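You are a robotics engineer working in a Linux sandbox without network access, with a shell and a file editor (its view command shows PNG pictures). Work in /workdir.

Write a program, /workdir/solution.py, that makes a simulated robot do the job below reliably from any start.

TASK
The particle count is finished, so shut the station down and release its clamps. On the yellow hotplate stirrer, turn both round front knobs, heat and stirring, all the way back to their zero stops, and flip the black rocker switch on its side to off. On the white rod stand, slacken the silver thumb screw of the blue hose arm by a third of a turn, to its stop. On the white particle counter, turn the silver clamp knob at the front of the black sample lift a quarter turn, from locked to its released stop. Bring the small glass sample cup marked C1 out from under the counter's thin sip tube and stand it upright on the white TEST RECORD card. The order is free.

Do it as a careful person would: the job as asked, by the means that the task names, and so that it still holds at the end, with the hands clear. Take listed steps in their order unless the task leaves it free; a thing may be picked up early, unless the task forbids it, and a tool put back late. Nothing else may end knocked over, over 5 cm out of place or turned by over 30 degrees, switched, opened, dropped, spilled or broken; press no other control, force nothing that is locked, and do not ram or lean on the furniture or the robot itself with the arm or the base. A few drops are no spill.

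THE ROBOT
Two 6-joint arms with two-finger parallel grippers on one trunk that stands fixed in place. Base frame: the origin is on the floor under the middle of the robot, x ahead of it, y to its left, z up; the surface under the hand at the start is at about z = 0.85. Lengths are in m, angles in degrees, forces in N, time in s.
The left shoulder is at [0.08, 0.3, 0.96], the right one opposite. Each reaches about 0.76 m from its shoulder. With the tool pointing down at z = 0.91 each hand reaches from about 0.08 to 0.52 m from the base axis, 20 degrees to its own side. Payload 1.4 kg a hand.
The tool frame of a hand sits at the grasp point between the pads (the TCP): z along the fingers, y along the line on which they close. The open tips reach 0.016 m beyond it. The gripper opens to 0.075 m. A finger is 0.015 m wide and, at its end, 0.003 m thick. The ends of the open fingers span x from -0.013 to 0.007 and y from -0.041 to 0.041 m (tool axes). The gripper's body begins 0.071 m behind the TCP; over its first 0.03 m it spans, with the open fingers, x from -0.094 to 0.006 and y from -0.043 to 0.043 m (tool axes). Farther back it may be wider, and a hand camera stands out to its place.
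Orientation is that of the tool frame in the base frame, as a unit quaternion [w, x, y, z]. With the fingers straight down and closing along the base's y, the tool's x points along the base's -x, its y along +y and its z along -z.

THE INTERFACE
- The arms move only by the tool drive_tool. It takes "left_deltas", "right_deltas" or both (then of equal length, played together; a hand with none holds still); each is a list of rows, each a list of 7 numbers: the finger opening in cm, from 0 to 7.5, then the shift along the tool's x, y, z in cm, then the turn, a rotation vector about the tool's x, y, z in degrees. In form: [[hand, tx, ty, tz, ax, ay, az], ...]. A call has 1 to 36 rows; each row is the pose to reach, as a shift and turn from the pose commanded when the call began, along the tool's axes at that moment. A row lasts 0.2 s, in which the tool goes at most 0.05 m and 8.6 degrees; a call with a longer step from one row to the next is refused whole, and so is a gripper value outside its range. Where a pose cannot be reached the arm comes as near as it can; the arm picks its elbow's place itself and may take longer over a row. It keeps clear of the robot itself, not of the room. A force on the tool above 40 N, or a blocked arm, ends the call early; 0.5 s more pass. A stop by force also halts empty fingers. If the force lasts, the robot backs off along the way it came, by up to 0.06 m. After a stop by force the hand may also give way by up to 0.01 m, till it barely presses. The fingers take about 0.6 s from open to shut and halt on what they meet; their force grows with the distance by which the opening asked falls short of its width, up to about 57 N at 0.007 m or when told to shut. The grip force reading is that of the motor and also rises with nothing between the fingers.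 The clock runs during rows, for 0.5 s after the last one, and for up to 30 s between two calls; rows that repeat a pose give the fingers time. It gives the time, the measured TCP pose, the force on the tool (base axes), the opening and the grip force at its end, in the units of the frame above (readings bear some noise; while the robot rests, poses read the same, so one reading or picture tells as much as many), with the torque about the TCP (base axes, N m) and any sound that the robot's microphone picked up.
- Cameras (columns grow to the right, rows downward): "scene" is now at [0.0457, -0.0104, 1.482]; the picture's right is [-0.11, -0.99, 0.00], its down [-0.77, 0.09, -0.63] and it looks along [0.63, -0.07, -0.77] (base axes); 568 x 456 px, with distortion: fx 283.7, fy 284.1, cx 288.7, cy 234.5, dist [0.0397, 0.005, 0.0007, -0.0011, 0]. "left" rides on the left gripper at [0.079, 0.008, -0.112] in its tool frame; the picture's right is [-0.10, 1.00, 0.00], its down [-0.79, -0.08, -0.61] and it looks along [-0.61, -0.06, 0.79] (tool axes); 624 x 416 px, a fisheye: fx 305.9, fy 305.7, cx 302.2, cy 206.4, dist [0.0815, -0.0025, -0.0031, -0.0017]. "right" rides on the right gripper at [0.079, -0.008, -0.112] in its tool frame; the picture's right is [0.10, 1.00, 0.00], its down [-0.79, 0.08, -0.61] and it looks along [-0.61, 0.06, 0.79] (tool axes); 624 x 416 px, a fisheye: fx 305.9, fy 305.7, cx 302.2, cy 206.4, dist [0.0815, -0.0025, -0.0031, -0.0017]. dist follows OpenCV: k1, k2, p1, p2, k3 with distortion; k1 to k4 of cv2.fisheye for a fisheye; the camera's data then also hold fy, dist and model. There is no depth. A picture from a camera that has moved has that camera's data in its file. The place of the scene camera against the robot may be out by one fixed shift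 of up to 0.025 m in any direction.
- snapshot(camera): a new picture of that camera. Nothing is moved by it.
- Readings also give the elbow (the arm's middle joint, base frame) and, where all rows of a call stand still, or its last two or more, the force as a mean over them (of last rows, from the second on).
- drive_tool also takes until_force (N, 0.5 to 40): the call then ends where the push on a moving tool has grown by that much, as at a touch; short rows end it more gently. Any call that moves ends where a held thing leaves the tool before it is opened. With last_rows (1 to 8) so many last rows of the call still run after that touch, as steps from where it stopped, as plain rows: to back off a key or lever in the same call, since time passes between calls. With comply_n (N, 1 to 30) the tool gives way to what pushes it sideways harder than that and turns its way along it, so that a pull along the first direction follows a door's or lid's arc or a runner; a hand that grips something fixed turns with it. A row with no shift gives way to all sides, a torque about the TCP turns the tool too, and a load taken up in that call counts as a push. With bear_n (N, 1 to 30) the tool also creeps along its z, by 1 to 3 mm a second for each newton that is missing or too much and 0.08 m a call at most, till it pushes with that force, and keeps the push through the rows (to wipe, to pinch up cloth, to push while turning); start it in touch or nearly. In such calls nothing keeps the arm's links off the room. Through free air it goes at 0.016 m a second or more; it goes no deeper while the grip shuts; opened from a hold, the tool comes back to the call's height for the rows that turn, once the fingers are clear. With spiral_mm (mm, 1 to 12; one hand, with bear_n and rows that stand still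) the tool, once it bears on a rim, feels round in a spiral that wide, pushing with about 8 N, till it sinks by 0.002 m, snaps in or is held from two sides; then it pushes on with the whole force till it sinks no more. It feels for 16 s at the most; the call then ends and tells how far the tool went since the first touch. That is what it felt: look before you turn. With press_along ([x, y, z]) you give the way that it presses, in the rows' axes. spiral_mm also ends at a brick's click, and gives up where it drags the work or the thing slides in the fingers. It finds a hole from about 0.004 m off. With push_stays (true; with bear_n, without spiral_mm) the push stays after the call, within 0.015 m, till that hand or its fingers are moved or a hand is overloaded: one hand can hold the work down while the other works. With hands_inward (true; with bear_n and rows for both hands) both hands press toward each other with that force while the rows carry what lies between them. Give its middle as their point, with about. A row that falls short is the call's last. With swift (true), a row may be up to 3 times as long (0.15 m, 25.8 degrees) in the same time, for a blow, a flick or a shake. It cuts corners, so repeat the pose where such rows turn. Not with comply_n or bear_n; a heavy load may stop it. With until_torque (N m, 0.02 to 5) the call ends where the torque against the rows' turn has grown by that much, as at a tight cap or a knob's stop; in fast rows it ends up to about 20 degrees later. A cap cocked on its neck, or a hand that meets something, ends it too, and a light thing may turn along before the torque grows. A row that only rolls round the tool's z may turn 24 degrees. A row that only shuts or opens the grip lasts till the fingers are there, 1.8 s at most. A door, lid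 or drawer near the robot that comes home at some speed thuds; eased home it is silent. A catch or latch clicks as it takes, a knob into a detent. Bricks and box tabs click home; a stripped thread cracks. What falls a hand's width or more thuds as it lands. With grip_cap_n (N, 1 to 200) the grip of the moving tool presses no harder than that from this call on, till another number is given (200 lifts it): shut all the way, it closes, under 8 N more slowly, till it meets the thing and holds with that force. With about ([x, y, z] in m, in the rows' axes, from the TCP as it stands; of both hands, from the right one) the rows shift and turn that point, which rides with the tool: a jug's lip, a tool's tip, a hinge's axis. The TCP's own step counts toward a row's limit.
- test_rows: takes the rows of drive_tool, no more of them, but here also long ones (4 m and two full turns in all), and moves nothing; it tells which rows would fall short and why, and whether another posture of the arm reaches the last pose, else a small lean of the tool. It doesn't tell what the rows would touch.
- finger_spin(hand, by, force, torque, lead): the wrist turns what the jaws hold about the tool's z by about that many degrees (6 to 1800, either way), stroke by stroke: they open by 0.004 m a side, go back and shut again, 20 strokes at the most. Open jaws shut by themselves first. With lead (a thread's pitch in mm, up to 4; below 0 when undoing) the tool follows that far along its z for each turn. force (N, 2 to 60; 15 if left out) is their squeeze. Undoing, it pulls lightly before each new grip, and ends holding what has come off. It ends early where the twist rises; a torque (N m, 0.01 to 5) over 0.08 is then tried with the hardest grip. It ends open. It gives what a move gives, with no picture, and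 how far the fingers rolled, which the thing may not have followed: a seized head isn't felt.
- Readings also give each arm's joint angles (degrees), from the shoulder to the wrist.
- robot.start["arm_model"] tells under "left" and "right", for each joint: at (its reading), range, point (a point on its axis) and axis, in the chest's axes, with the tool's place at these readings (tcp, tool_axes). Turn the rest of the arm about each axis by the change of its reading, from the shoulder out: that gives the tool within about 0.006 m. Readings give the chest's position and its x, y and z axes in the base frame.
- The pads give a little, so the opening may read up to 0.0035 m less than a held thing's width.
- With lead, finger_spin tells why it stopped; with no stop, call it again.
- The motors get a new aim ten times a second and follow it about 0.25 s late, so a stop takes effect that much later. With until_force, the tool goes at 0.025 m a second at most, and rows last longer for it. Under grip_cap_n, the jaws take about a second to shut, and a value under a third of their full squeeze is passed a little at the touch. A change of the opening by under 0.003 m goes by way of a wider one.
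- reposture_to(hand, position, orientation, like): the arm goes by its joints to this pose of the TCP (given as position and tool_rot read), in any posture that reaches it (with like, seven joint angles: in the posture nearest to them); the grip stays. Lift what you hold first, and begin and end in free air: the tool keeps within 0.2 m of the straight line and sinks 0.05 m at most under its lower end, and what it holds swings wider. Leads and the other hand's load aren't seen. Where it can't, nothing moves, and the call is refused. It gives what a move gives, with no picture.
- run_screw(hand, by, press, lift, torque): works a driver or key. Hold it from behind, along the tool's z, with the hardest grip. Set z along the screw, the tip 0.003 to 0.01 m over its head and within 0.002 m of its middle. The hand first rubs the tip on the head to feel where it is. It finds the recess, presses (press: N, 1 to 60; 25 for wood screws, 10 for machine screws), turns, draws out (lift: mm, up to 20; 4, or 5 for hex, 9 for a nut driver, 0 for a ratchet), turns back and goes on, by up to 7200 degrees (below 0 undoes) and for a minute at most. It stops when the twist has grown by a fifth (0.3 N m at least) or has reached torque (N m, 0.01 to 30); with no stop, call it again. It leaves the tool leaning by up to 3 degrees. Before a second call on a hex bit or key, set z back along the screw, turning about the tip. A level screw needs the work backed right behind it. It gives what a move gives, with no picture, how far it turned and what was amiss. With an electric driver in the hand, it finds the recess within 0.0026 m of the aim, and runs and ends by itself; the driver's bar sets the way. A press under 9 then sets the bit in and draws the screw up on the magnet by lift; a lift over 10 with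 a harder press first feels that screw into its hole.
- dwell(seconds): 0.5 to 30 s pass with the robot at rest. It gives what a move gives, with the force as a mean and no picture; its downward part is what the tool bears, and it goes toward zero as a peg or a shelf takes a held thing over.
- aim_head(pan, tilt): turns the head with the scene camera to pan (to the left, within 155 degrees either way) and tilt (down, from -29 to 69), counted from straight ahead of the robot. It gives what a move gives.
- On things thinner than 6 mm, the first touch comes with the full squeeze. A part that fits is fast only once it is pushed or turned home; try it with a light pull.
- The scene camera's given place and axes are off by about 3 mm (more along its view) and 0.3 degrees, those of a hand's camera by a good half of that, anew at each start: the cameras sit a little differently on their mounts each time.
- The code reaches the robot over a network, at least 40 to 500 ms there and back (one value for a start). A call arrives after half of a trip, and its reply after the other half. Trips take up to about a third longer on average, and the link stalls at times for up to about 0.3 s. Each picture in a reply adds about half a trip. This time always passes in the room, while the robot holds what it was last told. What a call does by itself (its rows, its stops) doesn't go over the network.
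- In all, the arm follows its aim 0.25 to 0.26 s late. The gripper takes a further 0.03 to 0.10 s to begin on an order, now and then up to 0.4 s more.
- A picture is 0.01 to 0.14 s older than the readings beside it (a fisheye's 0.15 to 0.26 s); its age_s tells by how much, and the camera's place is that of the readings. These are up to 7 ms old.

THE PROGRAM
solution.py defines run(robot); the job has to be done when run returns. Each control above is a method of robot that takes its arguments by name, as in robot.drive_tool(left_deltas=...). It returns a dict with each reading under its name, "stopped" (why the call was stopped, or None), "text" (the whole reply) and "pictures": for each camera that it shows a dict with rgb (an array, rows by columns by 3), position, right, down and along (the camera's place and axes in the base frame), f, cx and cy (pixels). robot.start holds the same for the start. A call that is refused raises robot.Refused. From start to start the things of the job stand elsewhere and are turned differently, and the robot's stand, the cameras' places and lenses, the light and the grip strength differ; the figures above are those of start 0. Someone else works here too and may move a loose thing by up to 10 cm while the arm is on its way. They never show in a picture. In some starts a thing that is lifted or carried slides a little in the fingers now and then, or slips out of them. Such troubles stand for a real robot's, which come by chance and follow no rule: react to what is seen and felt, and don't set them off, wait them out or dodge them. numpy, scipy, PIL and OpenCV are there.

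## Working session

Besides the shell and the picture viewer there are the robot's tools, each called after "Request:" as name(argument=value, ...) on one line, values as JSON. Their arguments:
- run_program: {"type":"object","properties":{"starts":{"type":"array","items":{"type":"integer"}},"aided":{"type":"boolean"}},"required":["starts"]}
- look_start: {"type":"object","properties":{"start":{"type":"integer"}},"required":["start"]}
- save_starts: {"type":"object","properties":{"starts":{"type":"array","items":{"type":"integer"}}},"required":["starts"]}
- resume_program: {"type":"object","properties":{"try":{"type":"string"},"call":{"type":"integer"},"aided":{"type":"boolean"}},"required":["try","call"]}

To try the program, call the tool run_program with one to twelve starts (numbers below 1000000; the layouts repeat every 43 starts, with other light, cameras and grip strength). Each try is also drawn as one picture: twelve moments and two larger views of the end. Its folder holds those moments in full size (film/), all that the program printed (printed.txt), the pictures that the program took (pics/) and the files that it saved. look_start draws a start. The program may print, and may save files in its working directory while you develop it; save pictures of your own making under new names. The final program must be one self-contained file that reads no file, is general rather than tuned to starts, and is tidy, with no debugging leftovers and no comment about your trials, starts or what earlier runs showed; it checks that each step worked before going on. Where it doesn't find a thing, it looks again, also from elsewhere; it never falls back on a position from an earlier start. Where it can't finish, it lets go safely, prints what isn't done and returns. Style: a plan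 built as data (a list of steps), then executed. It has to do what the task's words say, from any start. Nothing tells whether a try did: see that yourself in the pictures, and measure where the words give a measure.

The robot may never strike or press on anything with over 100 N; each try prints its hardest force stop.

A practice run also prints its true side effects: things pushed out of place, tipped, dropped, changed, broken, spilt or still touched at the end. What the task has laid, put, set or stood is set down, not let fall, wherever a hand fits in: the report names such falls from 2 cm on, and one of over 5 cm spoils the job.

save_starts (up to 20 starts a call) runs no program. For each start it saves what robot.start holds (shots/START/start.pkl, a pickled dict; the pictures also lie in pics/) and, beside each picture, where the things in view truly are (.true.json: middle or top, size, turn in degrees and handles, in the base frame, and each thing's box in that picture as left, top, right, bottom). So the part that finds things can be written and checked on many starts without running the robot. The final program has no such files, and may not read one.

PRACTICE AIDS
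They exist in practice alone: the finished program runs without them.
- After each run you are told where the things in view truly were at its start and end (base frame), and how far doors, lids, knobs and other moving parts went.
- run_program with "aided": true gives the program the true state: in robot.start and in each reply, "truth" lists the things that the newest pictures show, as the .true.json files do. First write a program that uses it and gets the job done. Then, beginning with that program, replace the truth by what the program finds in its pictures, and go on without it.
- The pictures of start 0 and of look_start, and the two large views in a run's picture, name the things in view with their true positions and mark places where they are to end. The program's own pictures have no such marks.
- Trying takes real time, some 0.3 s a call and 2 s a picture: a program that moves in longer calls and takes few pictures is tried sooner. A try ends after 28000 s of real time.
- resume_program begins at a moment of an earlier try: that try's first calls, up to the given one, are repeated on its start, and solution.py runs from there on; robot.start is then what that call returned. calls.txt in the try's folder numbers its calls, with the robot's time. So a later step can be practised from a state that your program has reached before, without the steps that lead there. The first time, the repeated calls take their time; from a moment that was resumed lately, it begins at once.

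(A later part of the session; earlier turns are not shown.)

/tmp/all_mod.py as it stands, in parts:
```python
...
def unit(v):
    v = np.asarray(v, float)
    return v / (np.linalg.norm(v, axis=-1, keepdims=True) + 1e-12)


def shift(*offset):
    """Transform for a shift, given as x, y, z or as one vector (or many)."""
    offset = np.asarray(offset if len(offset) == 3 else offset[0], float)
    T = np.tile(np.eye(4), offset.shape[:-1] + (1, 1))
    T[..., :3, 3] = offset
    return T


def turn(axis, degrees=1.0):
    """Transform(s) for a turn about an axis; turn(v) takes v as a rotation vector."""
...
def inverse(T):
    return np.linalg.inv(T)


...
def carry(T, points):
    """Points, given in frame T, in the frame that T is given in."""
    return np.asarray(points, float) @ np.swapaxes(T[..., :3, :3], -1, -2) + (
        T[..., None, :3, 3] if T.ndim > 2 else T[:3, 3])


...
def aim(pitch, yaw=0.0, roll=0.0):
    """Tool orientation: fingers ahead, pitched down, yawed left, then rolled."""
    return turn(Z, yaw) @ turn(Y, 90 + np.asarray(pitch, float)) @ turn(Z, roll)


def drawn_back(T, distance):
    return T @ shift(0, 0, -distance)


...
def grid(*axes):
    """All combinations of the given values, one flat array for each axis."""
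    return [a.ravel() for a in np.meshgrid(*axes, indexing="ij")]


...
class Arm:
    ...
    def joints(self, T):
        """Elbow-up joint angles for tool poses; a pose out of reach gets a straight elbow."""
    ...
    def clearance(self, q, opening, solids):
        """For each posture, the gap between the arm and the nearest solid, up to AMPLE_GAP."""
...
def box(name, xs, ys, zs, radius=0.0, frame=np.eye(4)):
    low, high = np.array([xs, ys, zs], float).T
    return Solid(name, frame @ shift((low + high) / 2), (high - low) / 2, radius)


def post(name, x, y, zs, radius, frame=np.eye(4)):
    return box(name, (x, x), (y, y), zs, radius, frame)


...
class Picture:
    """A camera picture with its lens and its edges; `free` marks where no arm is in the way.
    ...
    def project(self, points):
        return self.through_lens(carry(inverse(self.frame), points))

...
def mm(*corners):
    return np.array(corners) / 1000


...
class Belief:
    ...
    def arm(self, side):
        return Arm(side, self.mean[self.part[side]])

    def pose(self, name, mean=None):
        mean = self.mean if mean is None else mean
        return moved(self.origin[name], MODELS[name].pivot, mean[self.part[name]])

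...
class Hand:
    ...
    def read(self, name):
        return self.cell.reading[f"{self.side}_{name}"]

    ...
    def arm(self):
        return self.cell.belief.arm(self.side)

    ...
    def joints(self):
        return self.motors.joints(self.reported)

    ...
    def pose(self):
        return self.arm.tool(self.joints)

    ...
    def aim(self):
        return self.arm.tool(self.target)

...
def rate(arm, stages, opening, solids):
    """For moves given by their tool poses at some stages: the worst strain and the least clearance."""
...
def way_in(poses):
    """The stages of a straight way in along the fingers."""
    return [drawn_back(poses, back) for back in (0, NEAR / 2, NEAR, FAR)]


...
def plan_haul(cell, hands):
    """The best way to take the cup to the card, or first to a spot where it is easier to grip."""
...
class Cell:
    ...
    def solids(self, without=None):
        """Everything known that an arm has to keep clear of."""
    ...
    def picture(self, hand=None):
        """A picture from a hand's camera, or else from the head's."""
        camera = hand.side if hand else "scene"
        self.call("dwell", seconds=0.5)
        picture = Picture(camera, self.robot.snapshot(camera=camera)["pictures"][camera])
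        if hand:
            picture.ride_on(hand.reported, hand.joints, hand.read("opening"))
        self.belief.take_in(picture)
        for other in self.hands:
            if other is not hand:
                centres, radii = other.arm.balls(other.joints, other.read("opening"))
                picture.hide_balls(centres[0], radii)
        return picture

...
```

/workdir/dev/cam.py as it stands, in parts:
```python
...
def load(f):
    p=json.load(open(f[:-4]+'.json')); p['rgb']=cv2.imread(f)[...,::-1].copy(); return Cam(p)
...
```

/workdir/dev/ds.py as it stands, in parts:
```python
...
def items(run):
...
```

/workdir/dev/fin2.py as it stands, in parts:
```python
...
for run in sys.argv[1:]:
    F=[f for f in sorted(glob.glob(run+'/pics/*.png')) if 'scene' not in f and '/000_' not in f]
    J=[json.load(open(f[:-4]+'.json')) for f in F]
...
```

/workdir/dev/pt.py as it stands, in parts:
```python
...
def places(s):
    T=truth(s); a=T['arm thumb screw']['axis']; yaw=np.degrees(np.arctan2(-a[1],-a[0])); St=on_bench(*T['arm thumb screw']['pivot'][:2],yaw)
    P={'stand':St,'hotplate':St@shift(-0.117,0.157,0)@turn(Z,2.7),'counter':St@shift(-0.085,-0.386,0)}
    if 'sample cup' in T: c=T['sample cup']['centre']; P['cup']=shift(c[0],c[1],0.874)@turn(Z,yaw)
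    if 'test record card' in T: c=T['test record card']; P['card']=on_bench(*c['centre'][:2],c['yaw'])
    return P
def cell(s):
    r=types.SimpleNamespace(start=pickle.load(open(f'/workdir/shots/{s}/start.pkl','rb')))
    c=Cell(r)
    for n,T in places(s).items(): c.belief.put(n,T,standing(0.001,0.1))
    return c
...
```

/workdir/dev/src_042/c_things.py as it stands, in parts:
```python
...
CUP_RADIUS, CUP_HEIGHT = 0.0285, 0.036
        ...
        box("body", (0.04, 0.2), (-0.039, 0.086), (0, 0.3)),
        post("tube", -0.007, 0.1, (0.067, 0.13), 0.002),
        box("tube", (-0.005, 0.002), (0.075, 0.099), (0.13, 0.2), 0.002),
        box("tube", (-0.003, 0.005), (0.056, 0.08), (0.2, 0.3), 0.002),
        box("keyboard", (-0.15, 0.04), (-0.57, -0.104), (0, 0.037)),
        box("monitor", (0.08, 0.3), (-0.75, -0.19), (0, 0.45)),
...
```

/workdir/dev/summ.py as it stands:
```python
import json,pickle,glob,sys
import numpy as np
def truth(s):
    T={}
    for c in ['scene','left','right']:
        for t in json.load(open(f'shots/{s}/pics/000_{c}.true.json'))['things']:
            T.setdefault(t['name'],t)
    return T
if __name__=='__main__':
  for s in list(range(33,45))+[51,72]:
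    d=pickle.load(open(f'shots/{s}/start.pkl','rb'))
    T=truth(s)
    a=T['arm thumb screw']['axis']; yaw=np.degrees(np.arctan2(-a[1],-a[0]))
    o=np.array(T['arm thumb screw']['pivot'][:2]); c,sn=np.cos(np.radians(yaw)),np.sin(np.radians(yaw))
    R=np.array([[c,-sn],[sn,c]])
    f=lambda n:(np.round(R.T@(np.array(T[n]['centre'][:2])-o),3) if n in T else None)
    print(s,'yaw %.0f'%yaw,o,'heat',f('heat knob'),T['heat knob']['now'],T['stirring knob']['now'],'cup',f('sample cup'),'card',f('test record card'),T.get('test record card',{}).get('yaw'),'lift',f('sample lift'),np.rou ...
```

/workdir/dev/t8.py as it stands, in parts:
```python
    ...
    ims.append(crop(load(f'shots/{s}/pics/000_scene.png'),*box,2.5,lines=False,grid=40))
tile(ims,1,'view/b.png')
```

```bash
cd /workdir && cat > dev/c2.py <<'E'
from pt import *
from multiprocessing import Pool
def one(s):
    P=places(s)
    if 'cup' not in P or 'card' not in P: return '%d missing %s'%(s,[k for k in ('cup','card') if k not in P])
    c=cell(s); t=time.process_time()
    try: h=plan_haul(c,c.hands)
    except Trouble as e: return '%d %s'%(s,e)
    K=c.pose('counter'); G=c.pose('cup')@h.grasp; arm=h.hand.arm
    def gaps(T,op): 
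        q=arm.joints(T); d={}
        for so in c.solids(without='cup'): d[so.name]=min(d.get(so.name,99),round(1000*float(arm.clearance(q,op,[so]).min()),1))
        return ' '.join('%s %.1f'%(k,v) for k,v in sorted(d.items(),key=lambda x:x[1])[:3])
    z=(inverse(K)@G)[:3,2]
    return '%2d cup %s %s op %.0f pitch %.0f yaw %.0f tcp %s card %d | in: %s | shut: %s  %.1fs'%(s,np.round(1000*carry(inverse(K),c.pose('cup')[:3,3])[:2]),h.hand.side[0],1000*h.opening,np.degrees(np.arcsin(-z[2])),np.degrees(np.arctan2(z[1],z[0])),np.round(1000*np.array([np.hypot(*h.grasp[:2,3]),h.grasp[2,3]])),h.to_card,gaps(np.array([drawn_back(G,b) for b in np.arange(0,0.081,0.005)]),h.opening),gaps(G,0.055),time.process_time()-t)
if __name__=='__main__':
    with Pool(4) as p:
        for l in p.map(one,range(43)): print(l)
E
nproc; OMP_NUM_THREADS=1 python dev/c2.py
```

```text
2
 0 cup [-12. 107.] r op 75 pitch 38 yaw -12 tcp [ 2. 24.] card 1 | in: tube 7.5 platform 9.5 bench 33.5 | shut: tube 1.6 platform 9.5 bench 33.5  0.5s
 1 cup [-26.  81.] r op 75 pitch 38 yaw -30 tcp [ 2. 24.] card 1 | in: tube 7.8 platform 9.5 clamp knob 19.3 | shut: tube 0.7 platform 9.5 clamp knob 28.3  0.4s
 2 cup [ -2. 117.] r op 75 pitch 38 yaw -36 tcp [ 2. 24.] card 1 | in: platform 9.5 tube 10.0 head 19.4 | shut: tube 5.2 platform 9.5 head 20.2  0.5s
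 3 cup [  5. 113.] r op 75 pitch 38 yaw -36 tcp [ 7. 24.] card 1 | in: tube 7.0 platform 9.5 head 16.4 | shut: tube 2.2 platform 9.5 head 19.1  0.5s
 4 cup [-5. 77.] r op 69 pitch 38 yaw 0 tcp [11. 24.] card 1 | in: tube 7.2 column 8.1 platform 9.5 | shut: tube 3.2 platform 9.5 column 14.3  1.1s
 5 cup [-23.  93.] r op 75 pitch 42 yaw 6 tcp [ 2. 24.] card 1 | in: tube 8.2 platform 9.0 clamp knob 19.7 | shut: tube 7.1 platform 9.0 clamp knob 28.8  0.4s
 6 cup [-18. 114.] r op 75 pitch 42 yaw -18 tcp [ 2. 24.] card 1 | in: platform 9.0 tube 9.1 head 29.0 | shut: tube 3.8 platform 9.0 head 29.0  0.4s
 7 cup [ 13. 108.] r op 75 pitch 30 yaw -36 tcp [ 2. 24.] card 0 | in: tube 7.1 platform 10.7 bench 12.7 | shut: tube 1.2 platform 10.7 bench 12.7  1.3s
 8 cup [  5. 124.] r op 75 pitch 38 yaw -42 tcp [ 2. 24.] card 1 | in: tube 7.9 platform 9.5 head 10.9 | shut: tube 0.7 platform 9.5 head 14.3  0.3s
 9 cup [ 4. 83.] r op 75 pitch 30 yaw 0 tcp [ 7. 24.] card 0 | in: clamp knob 9.6 tube 9.8 platform 10.7 | shut: tube 8.6 platform 10.7 bench 12.7  0.9s
10 cup [-18. 116.] r op 75 pitch 42 yaw -18 tcp [ 2. 24.] card 1 | in: tube 8.3 platform 9.0 head 28.6 | shut: tube 3.8 platform 9.0 head 28.6  0.3s
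11 cup [ 13. 123.] r op 75 pitch 38 yaw -42 tcp [11. 24.] card 1 | in: tube 6.5 platform 9.5 head 13.3 | shut: tube 0.1 platform 9.5 head 13.3  0.5s
12 cup [-21. 116.] r op 75 pitch 42 yaw -18 tcp [ 2. 24.] card 1 | in: platform 9.0 tube 11.1 head 31.2 | shut: tube 6.8 platform 9.0 head 31.2  0.4s
13 cup [-16.  98.] r op 75 pitch 38 yaw 6 tcp [ 2. 24.] card 1 | in: tube 7.4 platform 9.5 clamp knob 22.9 | shut: tube 2.9 platform 9.5 clamp knob 31.6  0.5s
14 cup [-24.  59.] r op 64 pitch 38 yaw -12 tcp [11. 24.] card 1 | in: clamp knob 3.3 tube 4.7 platform 9.5 | shut: tube 5.4 clamp knob 7.7 platform 9.5  0.4s
15 cup [ 5. 92.] r op 75 pitch 30 yaw -6 tcp [ 7. 24.] card 0 | in: tube 8.6 platform 10.7 bench 12.7 | shut: tube 8.6 platform 10.7 bench 12.7  1.0s
16 cup [-18.  58.] r op 64 pitch 30 yaw -18 tcp [11. 24.] card 0 | in: tube 4.2 clamp knob 4.2 platform 10.7 | shut: tube 8.1 clamp knob 8.6 platform 10.7  0.6s
17 cup [  4. 103.] r op 75 pitch 30 yaw -18 tcp [ 2. 24.] card 0 | in: tube 7.4 platform 10.7 bench 12.7 | shut: tube 2.0 platform 10.7 bench 12.7  1.3s
18 cup [  1. 122.] r op 75 pitch 38 yaw -36 tcp [ 2. 24.] card 1 | in: tube 8.1 platform 9.5 head 17.4 | shut: tube 2.2 platform 9.5 head 20.4  0.3s
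19 cup [-11.  67.] r op 75 pitch 38 yaw -12 tcp [ 7. 24.] card 1 | in: tube 2.6 clamp knob 5.7 column 8.1 | shut: tube -6.6 platform 9.5 column 12.8  0.4s
20 cup [ 10. 111.] r op 75 pitch 30 yaw -36 tcp [ 2. 24.] card 0 | in: tube 10.1 platform 10.7 bench 12.7 | shut: tube 4.2 platform 10.7 bench 12.7  0.9s
21 cup [-25.  60.] r op 64 pitch 38 yaw -12 tcp [11. 24.] card 1 | in: clamp knob 4.3 tube 5.9 platform 9.5 | shut: tube 6.4 clamp knob 8.7 platform 9.5  0.3s
22 cup [-17.  61.] r op 64 pitch 38 yaw -6 tcp [11. 24.] card 1 | in: clamp knob 2.7 tube 2.8 platform 9.5 | shut: tube 2.5 clamp knob 6.9 platform 9.5  0.2s
23 cup [ -7. 111.] r op 75 pitch 38 yaw -24 tcp [ 2. 24.] card 1 | in: tube 7.1 platform 9.5 head 29.5 | shut: tube 3.1 platform 9.5 head 29.5  0.5s
24 cup [ 2. 62.] r op 75 pitch 26 yaw -18 tcp [ 7. 24.] card 0 | in: tube 2.1 bench 2.3 column 3.8 | shut: tube -6.2 bench 2.3 platform 11.4  1.0s
25 cup [-25. 105.] r op 75 pitch 42 yaw 0 tcp [ 2. 24.] card 1 | in: tube 8.7 platform 9.0 column 32.4 | shut: tube 1.2 platform 9.0 bench 33.0  0.5s
26 cup [ 7. 82.] r op 75 pitch 30 yaw 0 tcp [ 7. 24.] card 0 | in: tube 6.8 clamp knob 8.3 column 8.7 | shut: tube 6.8 platform 10.7 bench 12.7  1.0s
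27 cup [-16. 123.] r op 75 pitch 42 yaw -24 tcp [ 2. 24.] card 1 | in: platform 9.0 tube 10.0 head 24.5 | shut: tube 5.9 platform 9.0 head 24.5  0.4s
28 cup [-19. 114.] r op 75 pitch 42 yaw -18 tcp [ 2. 24.] card 1 | in: platform 9.0 tube 10.0 head 29.7 | shut: tube 4.8 platform 9.0 head 29.7  0.3s
29 cup [ 8. 61.] l op 75 pitch 26 yaw -24 tcp [11. 24.] card 0 | in: bench 2.3 tube 3.1 column 5.8 | shut: tube -4.6 bench 2.3 platform 11.4  0.7s
30 cup [-22.  64.] r op 69 pitch 38 yaw -12 tcp [11. 24.] card 1 | in: tube 5.4 clamp knob 5.9 platform 9.5 | shut: tube 3.8 platform 9.5 clamp knob 12.7  0.5s
31 cup [-29.  60.] r op 64 pitch 38 yaw -12 tcp [ 7. 24.] card 1 | in: clamp knob 3.5 tube 5.8 platform 9.5 | shut: tube 6.5 clamp knob 7.9 platform 9.5  0.5s
32 cup [-17. 115.] r op 75 pitch 42 yaw -18 tcp [ 2. 24.] card 1 | in: tube 7.7 platform 9.0 head 27.8 | shut: tube 2.8 platform 9.0 head 27.8  0.6s
33 cup [-16.  70.] r op 75 pitch 38 yaw -12 tcp [11. 24.] card 1 | in: tube 7.1 clamp knob 9.2 platform 9.5 | shut: tube 1.3 platform 9.5 clamp knob 19.0  0.3s
34 cup [-8. 69.] r op 75 pitch 38 yaw -6 tcp [11. 24.] card 1 | in: clamp knob 4.2 tube 5.0 column 5.7 | shut: tube -2.4 platform 9.5 column 12.0  0.5s
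35 cup [  0. 115.] r op 75 pitch 38 yaw -36 tcp [ 2. 24.] card 1 | in: tube 7.9 platform 9.5 head 21.2 | shut: tube 3.2 platform 9.5 head 24.4  0.4s
36 cup [-22.  93.] r op 75 pitch 42 yaw 6 tcp [ 2. 24.] card 1 | in: tube 7.2 platform 9.0 column 19.5 | shut: tube 6.8 platform 9.0 clamp knob 28.7  0.5s
37 cup [-16.  75.] r op 75 pitch 38 yaw -6 tcp [ 2. 24.] card 1 | in: tube 7.1 column 8.4 clamp knob 9.0 | shut: tube 0.3 platform 9.5 column 15.5  0.4s
38 cup [-3. 88.] r op 75 pitch 30 yaw -6 tcp [ 2. 24.] card 0 | in: platform 10.7 tube 11.6 bench 12.7 | shut: platform 10.7 tube 11.6 bench 12.7  1.1s
39 cup [ -3. 107.] r op 75 pitch 38 yaw -36 tcp [ 7. 24.] card 1 | in: tube 7.5 platform 9.5 head 22.4 | shut: tube 7.5 platform 9.5 head 23.9  0.6s
40 cup [-20. 110.] r op 75 pitch 42 yaw -12 tcp [ 2. 24.] card 1 | in: tube 8.4 platform 9.0 head 32.2 | shut: tube 2.3 platform 9.0 head 32.2  0.5s
41 cup [-16. 112.] r op 75 pitch 38 yaw -12 tcp [ 2. 24.] card 1 | in: tube 9.1 platform 9.5 bench 33.5 | shut: tube 4.4 platform 9.5 bench 33.5  0.5s
42 cup [-16. 101.] r op 75 pitch 38 yaw 0 tcp [ 2. 24.] card 1 | in: tube 9.2 platform 9.5 column 27.9 | shut: tube 2.5 platform 9.5 bench 33.5  0.5s
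```

```bash
cd /workdir && sed -n 1,99p src/a_geom.py && sed -n 1,110p src/d1_fit.py && cat > dev/ft.py <<'E'
import pickle,glob,numpy as np,collections
R=collections.defaultdict(list)
for f in sorted(glob.glob('runs/0[34]*/log.pkl'))+sorted(glob.glob('runs/02[89]*/log.pkl')):
    for e in pickle.load(open(f,'rb')):
        if e['kind']=='drive_tool' and ('settle>trim' in e['where'] or e['where'].endswith('settle>glide')):
            side='right' if 'right_deltas' in e['kw'] else 'left'; o=e['out']; w=e['where']
            k=('carry' if 'carry_cup' in w else 'cup' if 'cup>reach' in w else 'dial' if 'reach' in w else 'switch')+' '+w.split('>')[-1]
            R[k].append((np.linalg.norm(o[side+'_wrist_force']),np.linalg.norm(o[side+'_ft_torque']),f.split('/')[1],e['n'],o[side+'_joint angles'][3]))
for k,v in sorted(R.items()):
    a=np.array([x[:2] for x in v]); print(k,len(v),'F',np.percentile(a[:,0],[50,90,99,100]).round(1),'T',np.percentile(a[:,1],[50,90,99,100]).round(2))
    print('   F:',[(round(float(x[0])),x[2][:3]+'/'+x[2][9:],x[3],round(x[4])) for x in sorted(v,key=lambda x:-x[0])[:7]])
    print('   T:',[(round(float(x[1]),2),x[2][:3]+'/'+x[2][9:],x[3]) for x in sorted(v,key=lambda x:-x[1])[:12]])
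E
python dev/ft.py
```

```text
"""Shut down the particle-count station.

The head camera finds the three devices. Each thing is then measured with a
hand camera, by fitting a model of its edges, just before the hand works on it.
Every step checks its own result.
"""
from contextlib import suppress
from dataclasses import dataclass
from functools import cached_property
from itertools import product

import cv2
import numpy as np
from scipy.ndimage import map_coordinates
from scipy.spatial.transform import Rotation

# ---------------------------------------------------------------- geometry

X, Y, Z = np.eye(3)
SIDES = ("left", "right")
BENCH_Z = 0.85


class Trouble(Exception):
    """A step cannot go on as planned."""


def unit(v):
    v = np.asarray(v, float)
    return v / (np.linalg.norm(v, axis=-1, keepdims=True) + 1e-12)


def shift(*offset):
    """Transform for a shift, given as x, y, z or as one vector (or many)."""
    offset = np.asarray(offset if len(offset) == 3 else offset[0], float)
    T = np.tile(np.eye(4), offset.shape[:-1] + (1, 1))
    T[..., :3, 3] = offset
    return T


def turn(axis, degrees=1.0):
    """Transform(s) for a turn about an axis; turn(v) takes v as a rotation vector."""
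    vector = np.asarray(degrees, float)[..., None] * np.asarray(axis, float)
    T = shift(np.zeros_like(vector))
    matrix = Rotation.from_rotvec(vector.reshape(-1, 3), degrees=True).as_matrix()
    T[..., :3, :3] = matrix.reshape(vector.shape + (3,))
    return T


def inverse(T):
    return np.linalg.inv(T)


def rotvec(T):
    """Rotation vector of a transform, in degrees."""
    return Rotation.from_matrix(T[..., :3, :3]).as_rotvec(degrees=True)


def carry(T, points):
    """Points, given in frame T, in the frame that T is given in."""
    return np.asarray(points, float) @ np.swapaxes(T[..., :3, :3], -1, -2) + (
        T[..., None, :3, 3] if T.ndim > 2 else T[:3, 3])


def heading(T):
    return np.degrees(np.arctan2(T[1, 0], T[0, 0]))


def on_bench(x, y, yaw=0.0):
    return shift(x, y, BENCH_Z) @ turn(Z, yaw)


def aim(pitch, yaw=0.0, roll=0.0):
    """Tool orientation: fingers ahead, pitched down, yawed left, then rolled."""
    return turn(Z, yaw) @ turn(Y, 90 + np.asarray(pitch, float)) @ turn(Z, roll)


def drawn_back(T, distance):
    return T @ shift(0, 0, -distance)


def between(A, B, step, angle=5.5):
    """Poses along the straight way from A (left out) to B."""
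    vector = rotvec(inverse(A) @ B)
    offset = B[:3, 3] - A[:3, 3]
    count = int(max(np.linalg.norm(offset) / step, np.linalg.norm(vector) / angle)) + 1
    parts = np.arange(1, count + 1) / count
    return shift(parts[:, None] * offset) @ A @ turn(vector, parts)


def wrap(degrees, period=360.0):
    return (degrees + period / 2) % period - period / 2


def grid(*axes):
    """All combinations of the given values, one flat array for each axis."""
    return [a.ravel() for a in np.meshgrid(*axes, indexing="ij")]


# ---------------------------------------------------------------- fitting edge models to pictures

LIGHT, WARMTH = 0, 1
DIRECTIONS = 16
EDGE = np.dtype([("point", float, 3), ("along", float, 3), ("facing", float, (2, 3)),
                 ("radius", float), ("channel", int), ("sign", int), ("weight", float)])


def edge(corners, channel=LIGHT, sign=0, facing=(), radius=0.0, step=0.005, weight=1.0,
         frame=np.eye(4)):
    """Samples along a line of corners.

    `sign` tells whether the channel is higher (1) or lower (-1) on its left, or either (0).
    It shows only from the side of each `facing` direction. With a radius, it is the
    right-hand outline of a rod along that line.
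    """
    corners = carry(frame, corners)
    lengths = np.r_[0, np.cumsum(np.linalg.norm(np.diff(corners, axis=0), axis=1))]
    count = max(round(lengths[-1] / step), 1)
    marks = (np.arange(count) + 0.5) * lengths[-1] / count
    samples = np.zeros(count, EDGE)
    samples["point"] = np.transpose([np.interp(marks, lengths, axis) for axis in corners.T])
    samples["along"] = unit(np.diff(corners, axis=0))[np.searchsorted(lengths, marks) - 1]
    samples["facing"][:, :len(facing)] = unit(np.reshape(facing, (-1, 3))) @ frame[:3, :3].T
    for name, value in dict(radius=radius, channel=channel, sign=sign, weight=weight).items():
        samples[name] = value
    return samples


def rod(corners, radius, *arguments, **options):
    """Both outlines of a rod, or of a thin line; their left is the inside."""
    return np.r_[edge(corners, *arguments, radius=radius, **options),
                 edge(corners[::-1], *arguments, radius=radius, **options)]


def ring(radius, z=0.0, start=0.0, end=360.0):
    """Corners of an anticlockwise arc about the z axis; the radius may vary along it."""
    angles = np.radians(np.linspace(start, end, 121))
    return np.c_[radius * np.cos(angles), radius * np.sin(angles), np.full(121, z)]


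def rectangle(xs, ys, z=0.0):
    return [(xs[i], ys[j], z) for i, j in ((0, 0), (1, 0), (1, 1), (0, 1), (0, 0))]


class Picture:
    """A camera picture with its lens and its edges; `free` marks where no arm is in the way.

    `frame` is the camera's pose: first as reported, later as it is believed to be.
    """

    def __init__(self, camera, data):
        axes = Rotation.from_matrix(np.c_[data["right"], data["down"], data["along"]])
        self.camera = camera
        self.frame = self.reported = shift(data["position"]) @ turn(axes.as_rotvec(degrees=True))
        self.focal = float(data["f"]), float(data["fy"])
        self.centre = float(data["cx"]), float(data["cy"])
        self.fisheye = data["model"] == "fisheye"
        self.lens = [float(k) for k in data["dist"][:4 if self.fisheye else 2]]
        self.slack = 4 if self.fisheye else 2
        self.rgb = np.asarray(data["rgb"], np.float32)
        self.size = np.array(self.rgb.shape[1::-1])
        total = self.rgb.sum(-1)
        self.channels = [np.sqrt(total / 3 + 20),
                         4 * (self.rgb[..., 0] - self.rgb[..., 2]) / (total + 60)]
        self.slopes = np.array([
            [cv2.Sobel(cv2.GaussianBlur(channel, (0, 0), 0.7), -1, *order, scale=1 / 8)
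             for order in ((1, 0), (0, 1))] for channel in self.channels])
        self.free = np.pad(np.ones(self.size[::-1] - 6, np.uint8), 3)
        self.joints = self.mount = None

    def ride_on(self, tool, joints, opening):
        """Note the hand that carries the camera, and hide its fingers."""
        self.joints, self.mount = joints, inverse(tool) @ self.frame
        parts = [[(x, sign * (opening / 2 + y), z) for z, back, front, thickness in FINGER
                  for x in (back, front) for y in (0, thickness)]
                 + [(0.016, sign * (opening / 2 + 0.025), -0.068)] for sign in (-1, 1)]
        parts.append(list(product((0.01, -0.01), (-0.048, 0, 0.048), (-0.066, -0.11))))
        for part in parts:
            outline = cv2.convexHull(self.project(carry(tool, part)).astype(np.int32))
            cv2.fillConvexPoly(self.free, outline, 0)
        self.free = cv2.erode(self.free, np.ones((9, 9), np.uint8))

    def hide_balls(self, centres, radii):
        depths = carry(inverse(self.frame), centres)[:, 2]
        for pixel, depth, radius in zip(self.project(centres), depths, radii):
            if depth > 0.1:
                cv2.circle(self.free, tuple(map(int, pixel)), int(self.focal[0] * radius / depth), 0, -1)

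    def through_lens(self, points):
        """Pixels of points given in the camera's frame."""
        x, y, z = np.moveaxis(points, -1, 0)
        out = np.sqrt(x * x + y * y) + 1e-9
        ideal = np.arctan2(out, z) if self.fisheye else out / np.maximum(z, 0.01)
        squared, bend = np.minimum(ideal, 1.6) ** 2, 0
        for k in self.lens[::-1]:
            bend = (bend + k) * squared
        scale = ideal * (1 + bend) / out
        return np.stack([x * scale * self.focal[0] + self.centre[0],
                         y * scale * self.focal[1] + self.centre[1]], -1)

    def project(self, points):
        return self.through_lens(carry(inverse(self.frame), points))

    def at_height(self, pixels, z):
        """The points at height z that lie behind these pixels of the head camera."""
        flat = (np.asarray(pixels, float) - self.centre) / self.focal
        straight = flat
        for _ in range(5):
            squared = (straight ** 2).sum(-1, keepdims=True)
carry glide 258 F [ 4.1  6.1  9.4 13.6] T [0.08 0.12 0.17 1.74]
   F: [(14, '028/237', 190, 70), (12, '045/5012', 139, 105), (9, '031/1008', 156, 78), (9, '045/5012', 177, 56), (9, '045/5012', 173, 59), (8, '028/239', 182, 66), (8, '032/347', 24, 96)]
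   T: [(1.74, '045/5012', 139), (0.99, '028/237', 190), (0.17, '028/239', 148), (0.17, '029/296', 149), (0.16, '030/302', 150), (0.15, '032/344', 22), (0.15, '035/383', 28), (0.14, '031/1005', 172), (0.14, '031/1011', 211), (0.14, '035/385', 22), (0.14, '032/352', 26), (0.14, '030/312', 133)]
carry trim 113 F [3.3 6.  7.7 8. ] T [0.06 0.12 0.17 0.18]
   F: [(8, '028/246', 156, 116), (8, '028/239', 178, 69), (8, '030/309', 163, 96), (7, '028/223', 182, 96), (7, '031/1006', 204, 123), (7, '033/1017', 143, 90), (7, '031/1003', 194, 103)]
   T: [(0.18, '033/1017', 143), (0.17, '031/1003', 192), (0.15, '031/1006', 204), (0.15, '032/347', 25), (0.14, '034/1014', 182), (0.13, '032/345', 34), (0.13, '031/1003', 194), (0.13, '031/1000', 147), (0.12, '028/223', 182), (0.12, '030/301', 141), (0.12, '031/1002', 149), (0.12, '030/275', 155)]
cup glide 237 F [ 5.2  7.9 12.1 13.6] T [0.07 0.11 0.18 0.68]
   F: [(14, '033/1017', 135, 64), (13, '031/1001', 158, 63), (12, '035/380', 20, 69), (12, '035/393', 20, 61), (11, '034/1014', 163, 83), (10, '031/1005', 166, 90), (10, '034/1014', 166, 81)]
   T: [(0.68, '045/5012', 132), (0.31, '028/237', 182), (0.18, '035/385', 20), (0.17, '029/284', 158), (0.15, '029/296', 167), (0.15, '030/275', 145), (0.15, '035/379', 51), (0.14, '029/280', 183), (0.14, '031/1011', 202), (0.14, '032/346', 44), (0.14, '029/284', 163), (0.13, '029/284', 161)]
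cup trim 121 F [ 3.1  7.9 17.1 21.3] T [0.07 0.17 1.72 2.03]
   F: [(21, '045/5012', 137, 106), (17, '045/5012', 136, 106), (17, '028/237', 188, 70), (16, '045/5012', 135, 106), (15, '045/5012', 133, 106), (14, '045/5012', 134, 106), (11, '028/237', 185, 70)]
   T: [(2.03, '045/5012', 137), (1.77, '045/5012', 136), (1.5, '045/5012', 135), (1.34, '045/5012', 134), (1.24, '045/5012', 133), (0.36, '028/237', 188), (0.27, '031/1011', 208), (0.25, '031/1011', 207), (0.23, '028/237', 185), (0.23, '031/1011', 209), (0.19, '031/1011', 206), (0.18, '031/1011', 205)]
dial glide 792 F [ 5.2  8.6 13.1 17.1] T [0.07 0.11 0.14 0.17]
   F: [(17, '030/311', 114, 40), (17, '031/1009', 38, 42), (17, '029/280', 161, 46), (16, '031/1009', 34, 48), (15, '034/1014', 129, 47), (14, '028/237', 37, 55), (14, '029/259', 199, 54)]
   T: [(0.17, '033/1014', 32), (0.16, '034/1014', 215), (0.15, '028/237', 107), (0.15, '031/1009', 142), (0.15, '031/1003', 56), (0.15, '033/1017', 170), (0.14, '030/309', 110), (0.14, '028/220', 13), (0.14, '030/275', 228), (0.14, '031/1001', 192), (0.14, '031/1001', 209), (0.14, '028/224', 89)]
dial trim 241 F [ 3.7  8.3 14.3 16.1] T [0.06 0.1  0.16 0.2 ]
   F: [(16, '031/1008', 104, 57), (15, '028/237', 122, 37), (14, '033/1017', 38, 48), (14, '029/266', 215, 54), (13, '033/134', 40, 49), (12, '033/1014', 36, 54), (12, '031/1010', 41, 45)]
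   T: [(0.2, '031/1008', 102), (0.17, '031/1000', 37), (0.16, '034/134', 19), (0.16, '029/296', 219), (0.14, '030/309', 210), (0.14, '028/246', 14), (0.14, '028/237', 122), (0.14, '031/1009', 224), (0.14, '033/1014', 36), (0.14, '031/1010', 118), (0.13, '033/1017', 38), (0.12, '029/280', 37)]
switch glide 765 F [ 7.1 11.4 16.8 21.5] T [0.08 0.13 0.32 1.43]
   F: [(21, '038/388', 277, 54), (19, '038/388', 613, 54), (18, '040/3044', 27, 42), (17, '038/388', 564, 38), (17, '038/388', 411, 34), (17, '028/237', 73, 45), (17, '038/388', 342, 39)]
   T: [(1.43, '038/388', 277), (0.89, '038/388', 613), (0.68, '038/388', 502), (0.54, '038/388', 108), (0.5, '038/388', 602), (0.4, '041/3097', 74), (0.36, '038/388', 385), (0.36, '039/2151', 16), (0.3, '038/388', 166), (0.23, '038/388', 376), (0.23, '040/3097', 142), (0.2, '039/1022', 27)]
switch trim 899 F [ 4.8 11.7 15.9 18. ] T [0.07 0.12 0.33 0.84]
   F: [(18, '040/3016', 47, 42), (17, '031/1003', 92, 38), (17, '038/431', 61, 32), (17, '040/388', 25, 35), (17, '040/2151', 121, 33), (17, '040/3015', 37, 41), (16, '039/2151', 108, 31)]
   T: [(0.84, '038/388', 503), (0.73, '038/388', 278), (0.61, '039/2151', 17), (0.59, '038/388', 614), (0.54, '038/388', 168), (0.44, '038/388', 504), (0.42, '038/388', 615), (0.4, '038/388', 279), (0.4, '038/388', 387), (0.33, '038/388', 505), (0.33, '038/388', 167), (0.29, '038/388', 280)]
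```

```bash
cd /workdir && cat > dev/tube.py <<'E'
from pt import *
import glob,json,cv2
from scipy.optimize import minimize
views=[]
for f in sorted(glob.glob('runs/03[1345]*/log.pkl'))+glob.glob('runs/029*/log.pkl')+glob.glob('runs/045*/log.pkl'):
    run=os.path.dirname(f); L=pickle.load(open(f,'rb'))
    pics=[p for p in sorted(glob.glob(run+'/pics/*.png')) if not os.path.basename(p).startswith('000')]
    snaps=[e['n'] for e in L if e['kind']=='snapshot']
    if len(pics)!=len(snaps): continue
    for e in L:
        if e['kind']=='fit' and e['name']=='counter' and e['ok'] and e['camera']!='scene' and e['share']>0.55:
            views.append((pics[snaps.index(e['n'])],inverse(e['pose'])@e['frame'],e['camera']))
print(len(views))
P=np.array([v[1][:3,3] for v in views]); 
# farthest-point selection
sel=[0]
for _ in range(23):
    d=np.min([np.linalg.norm(P-P[k],axis=1) for k in sel],0); sel.append(int(np.argmax(d)))
pics=[]
for k in sel:
    f,T,cam=views[k]; d=json.load(open(f[:-4]+'.json')); d['rgb']=cv2.imread(f)[...,::-1].copy(); p=Picture(cam,d); p.frame=T; pics.append(p)
print(np.round(1000*P[sel]))
pickle.dump([views[k] for k in sel],open('/tmp/tubeviews.pkl','wb'))
line=mm((-7.3,99,67),(-7.5,102,115),(-5,97,140),(-1.5,75,200),(1,60,260),(1,56,282))
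W=[]
for p in pics[:6]:
    im=cv2.resize(p.rgb.astype(np.uint8),None,fx=1,fy=1).copy()
    for u in p.project(line): cv2.circle(im,tuple(np.round(u).astype(int)),2,(255,0,0),-1)
    W.append(im[::-1,::-1])
cv2.imwrite('view/b.png',np.vstack([np.hstack(W[i:i+2]) for i in (0,2,4)])[...,::-1])
E
python dev/tube.py
```

```text
204
[[-248.   46.  150.]
 [-207.  -32.   38.]
 [-259.   16.   72.]
 [-238.  109.  148.]
 [-258.  -38.   58.]
 [-215.   11.   48.]
 [-240.   18.  150.]
 [-260.  -11.   66.]
 [-265.   31.  149.]
 [-244.   88.  147.]
 [-257.  -20.   47.]
 [-211.   -8.   47.]
 [-249.   31.  148.]
 [-256.   40.  158.]
 [-211.    2.   40.]
 [-214.  -22.   37.]
 [-267.   43.  149.]
 [-247.   97.  144.]
 [-239.   31.  151.]
 [-259.  -13.   54.]
 [-258.   35.  143.]
 [-250.  -16.   52.]
 [-247.   36.  156.]
 [-253.   29.  155.]]
```

View /workdir/view/b.png

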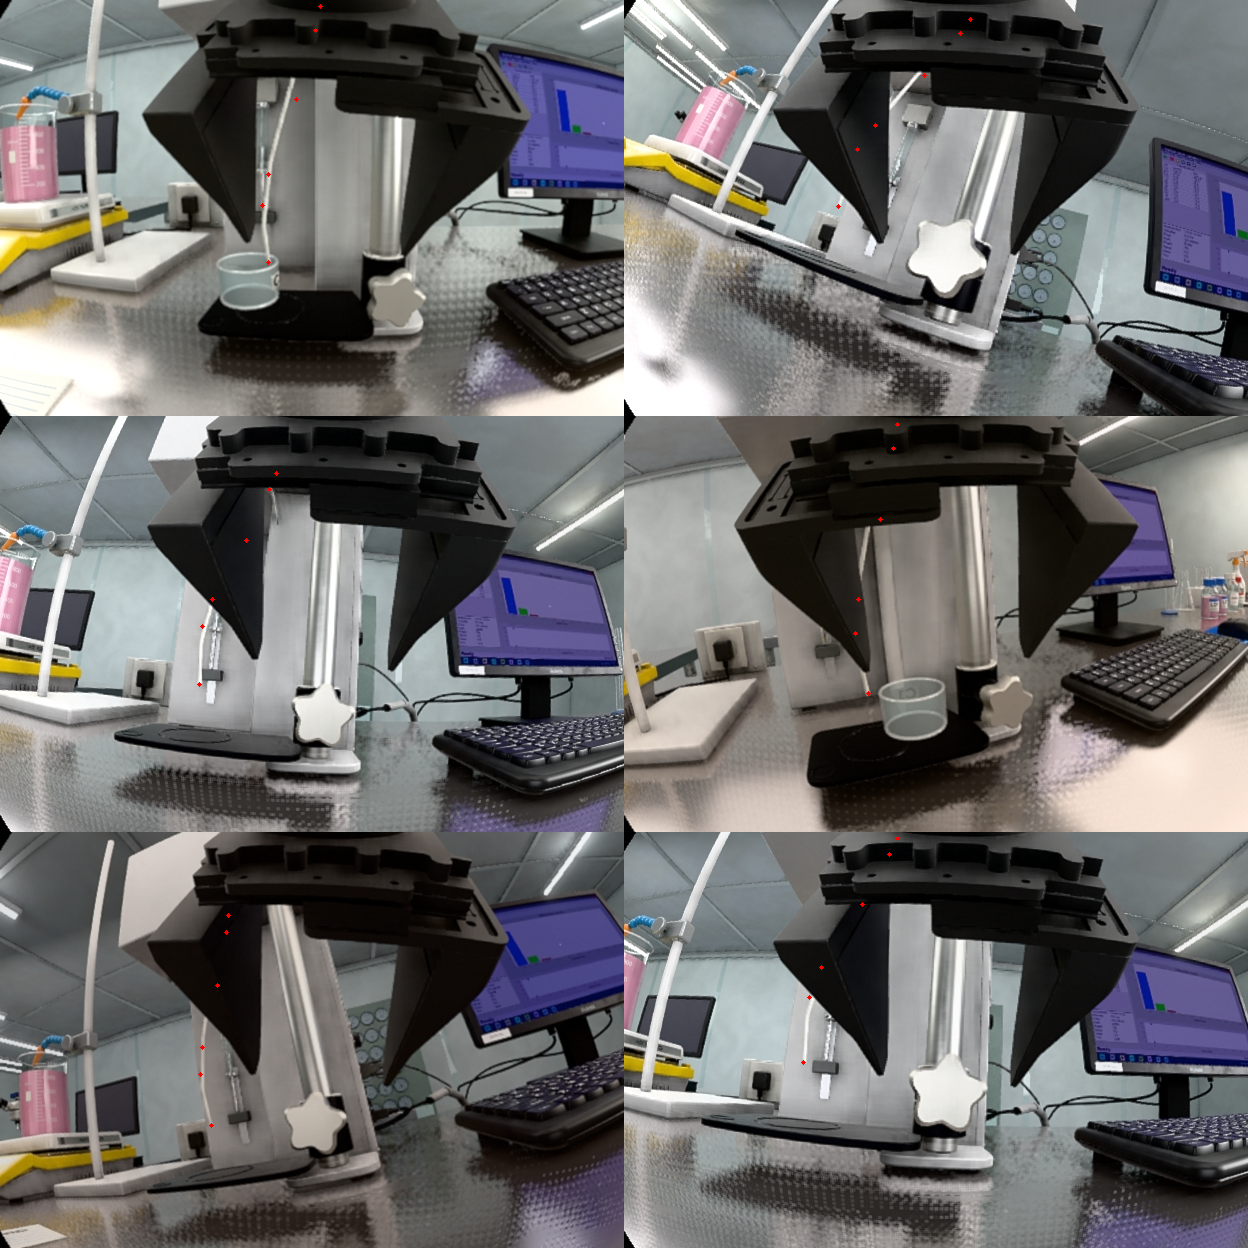

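```bash
cd /workdir && cat > dev/tube2.py <<'E'
from pt import *
import glob,json,cv2
views=[]
for f in sorted(glob.glob('runs/03[1345]*/log.pkl'))+glob.glob('runs/029*/log.pkl')+glob.glob('runs/045*/log.pkl'):
    run=os.path.dirname(f); L=pickle.load(open(f,'rb'))
    pics=[p for p in sorted(glob.glob(run+'/pics/*.png')) if not os.path.basename(p).startswith('000')]
    snaps=[e['n'] for e in L if e['kind']=='snapshot']
    if len(pics)!=len(snaps): continue
    K=None; seen=set()
    for e in L:
        if e['kind']=='fit' and e['ok'] and e['camera']!='scene' and e['n'] not in seen:
            if e['name']=='counter' and e['share']>0.5: K=e['pose']; kc=e['camera']
            elif e['name']!='cup' or K is None or kc!=e['camera']: continue
            if K is None: continue
            seen.add(e['n']); views.append((pics[snaps.index(e['n'])],inverse(K)@e['frame'],e['camera'],e['name']))
zs=np.array([70,85,100,115,130,145,160,180,200,220,240,260])/1000
xs=np.arange(-25,30,1)/1000; ys=np.arange(50,112,0.5)/1000
G=np.stack(np.meshgrid(zs,xs,ys,indexing='ij'),-1)[...,[1,2,0]]
S=np.zeros(G.shape[:3]); n=0
for f,T,cam,name in views:
    d=json.load(open(f[:-4]+'.json')); d['rgb']=cv2.imread(f)[...,::-1].copy(); p=Picture(cam,d); p.frame=T
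    g=p.channels[0]
    def at(P):
        u=p.project(P.reshape(-1,3)); return map_coordinates(g,u.T[::-1],order=1,cval=0).reshape(P.shape[:-1])
    side=unit(np.cross(G-T[:3,3],Z))*0.003
    c=at(G); r=np.clip(np.minimum(c-at(G+side),c-at(G-side)),0,1.5)
    S+=r; n+=1
print(n,np.array([v[1][1,3] for v in views]).min(),np.array([v[1][1,3] for v in views]).max())
for k,z in enumerate(zs):
    i,j=np.unravel_index(np.argmax(S[k]),S[k].shape); print(round(z*1000),xs[i]*1000,ys[j]*1000,round(S[k].max()/n,2))
im=np.vstack([np.hstack([cv2.resize((255*S[k]/S[k].max()).astype(np.uint8),(248,220)) for k in range(r*4,r*4+4)]) for r in range(3)]); cv2.imwrite('view/b.png',im)
E
python dev/tube2.py
```

```text
412 -0.03753937220146519 0.4006666109960235
70 -10.0 97.5 0.84
85 -10.0 99.0 0.83
100 -8.0 101.0 0.84
115 -10.0 98.5 0.83
130 -9.0 96.5 0.83
145 -7.0 95.5 0.74
160 -7.0 91.5 0.64
180 -2.0 88.0 0.63
200 -1.0 82.5 0.62
220 -1.0 77.0 0.57
240 -4.0 73.0 0.28
260 17.0 59.0 0.27
```

```bash
cd /workdir && cp -r src dev/src_043 && python - <<'E'
import re
p='/workdir/src/c_things.py'; s=open(p).read()
old=s[s.index('        post("tube", -0.007'):s.index('        box("keyboard"')]
new='''        post("tube", -0.008, 0.0995, (0.067, 0.125), 0.0025),
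        post("tube", 0, 0, (0, 0.17), 0.0025, shift(-0.0085, 0.0985, 0.125) @ turn(X, 12.5) @ turn(Y, 5)),
'''
open(p,'w').write(s.replace(old,new))
E
cat > dev/c3.py <<'E'
from pt import *
for s in (24,29,19,34,22,16,14,7,11):
    c=cell(s); K=c.pose('counter'); cup=c.pose('cup'); so=c.solids(without='cup')
    pitch,yaw,short,side,height=grid([22,26,30,34,38,42,48],np.arange(-78,79,6),[0.002,0.007,0.011],[0,0.004,-0.004],[0.024,0.02])
    G=turn(Z,yaw)@shift(np.c_[-short,side,height])@aim(pitch)
    print(s,np.round(1000*carry(inverse(K),cup[:3,3])[:2]))
    for h in c.hands:
        R=[]
        for op in (0.075,0.069,0.064):
            st,g=rate(h.arm,way_in(cup@G),op,so); _,g2=rate(h.arm,[cup@G],0.056,so)
            gc=op/2-CUP_RADIUS-np.abs(side)
            m=np.where(st<15,np.minimum(np.minimum(g,g2),gc+0.002),-1)
            for sel in (side==0,side!=0):
                k=np.argmax(np.where(sel,m,-1)); R.append((m[k],'   %s op %.0f pitch %d yaw %d short %.0f side %.0f h %.0f strain %.0f: in %.1f shut %.1f'%(h.side,1000*op,pitch[k],yaw[k],1000*short[k],1000*side[k],1000*height[k],min(st[k],99),1000*g[k],1000*g2[k])))
        print(max(R[::2])[1]); print(max(R[1::2])[1])
E
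OMP_NUM_THREADS=1 python dev/c3.py
```

```text
24 [ 2. 62.]
   left op 75 pitch 26 yaw -48 short 11 side 0 h 24 strain 2: in 2.3 shut 2.3
   left op 75 pitch 30 yaw -36 short 11 side 4 h 24 strain 12: in 4.1 shut 4.1
   right op 75 pitch 26 yaw -42 short 11 side 0 h 24 strain 0: in 2.3 shut 2.3
   right op 75 pitch 30 yaw -36 short 11 side 4 h 24 strain 0: in 4.1 shut 4.1
29 [ 8. 61.]
   left op 75 pitch 26 yaw -36 short 11 side 0 h 24 strain 0: in 2.3 shut 2.3
   left op 75 pitch 26 yaw -30 short 7 side 4 h 24 strain 0: in 2.3 shut 2.3
   right op 75 pitch 26 yaw -36 short 11 side 0 h 24 strain 0: in 2.3 shut 2.3
   right op 75 pitch 26 yaw -36 short 11 side 4 h 24 strain 0: in 2.3 shut 2.3
19 [-11.  67.]
   left op 75 pitch 22 yaw -78 short 2 side 0 h 24 strain 99: in 70.0 shut 70.0
   left op 75 pitch 22 yaw -78 short 2 side 0 h 24 strain 99: in 70.0 shut 70.0
   right op 75 pitch 30 yaw -54 short 11 side 0 h 20 strain 2: in 6.7 shut 4.0
   right op 75 pitch 30 yaw -54 short 11 side 4 h 24 strain 5: in 9.8 shut 8.0
34 [-8. 69.]
   left op 75 pitch 22 yaw -78 short 2 side 0 h 24 strain 99: in 70.0 shut 70.0
   left op 75 pitch 22 yaw -78 short 2 side 0 h 24 strain 99: in 70.0 shut 70.0
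   right op 75 pitch 30 yaw -60 short 11 side 0 h 24 strain 2: in 7.6 shut 7.6
   right op 75 pitch 30 yaw -66 short 11 side -4 h 24 strain 12: in 7.3 shut 7.3
22 [-17.  61.]
   left op 75 pitch 22 yaw -78 short 2 side 0 h 24 strain 99: in 70.0 shut 70.0
   left op 75 pitch 22 yaw -78 short 2 side 0 h 24 strain 99: in 70.0 shut 70.0
   right op 64 pitch 30 yaw -12 short 11 side 0 h 20 strain 0: in 4.1 shut 6.3
   right op 69 pitch 30 yaw -6 short 11 side 4 h 24 strain 0: in 4.1 shut 7.2
16 [-18.  58.]
   left op 75 pitch 22 yaw -78 short 2 side 0 h 24 strain 99: in 70.0 shut 70.0
   left op 75 pitch 22 yaw -78 short 2 side 0 h 24 strain 99: in 70.0 shut 70.0
   right op 64 pitch 30 yaw -12 short 11 side 0 h 24 strain 0: in 3.0 shut 6.8
   right op 69 pitch 30 yaw -12 short 11 side 4 h 20 strain 0: in 3.7 shut 6.0
14 [-24.  59.]
   left op 75 pitch 22 yaw -78 short 2 side 0 h 24 strain 99: in 70.0 shut 70.0
   left op 75 pitch 22 yaw -78 short 2 side 0 h 24 strain 99: in 70.0 shut 70.0
   right op 64 pitch 30 yaw -24 short 11 side 0 h 20 strain 0: in 4.5 shut 6.7
   right op 69 pitch 30 yaw -18 short 11 side 4 h 24 strain 0: in 5.0 shut 7.5
7 [ 13. 108.]
   left op 75 pitch 22 yaw -78 short 2 side 0 h 24 strain 99: in 70.0 shut 70.0
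   left op 75 pitch 22 yaw -78 short 2 side 0 h 24 strain 99: in 70.0 shut 70.0
   right op 75 pitch 30 yaw -6 short 11 side 0 h 24 strain 0: in 8.2 shut 8.2
   right op 75 pitch 30 yaw -60 short 2 side -4 h 24 strain 0: in 8.6 shut 7.1
11 [ 13. 123.]
   left op 75 pitch 22 yaw -78 short 2 side 0 h 24 strain 99: in 70.0 shut 70.0
   left op 75 pitch 22 yaw -78 short 2 side 0 h 24 strain 99: in 70.0 shut 70.0
   right op 75 pitch 30 yaw -54 short 11 side 0 h 24 strain 0: in 10.7 shut 7.7
   right op 75 pitch 30 yaw -54 short 11 side 4 h 24 strain 0: in 8.8 shut 8.3
```

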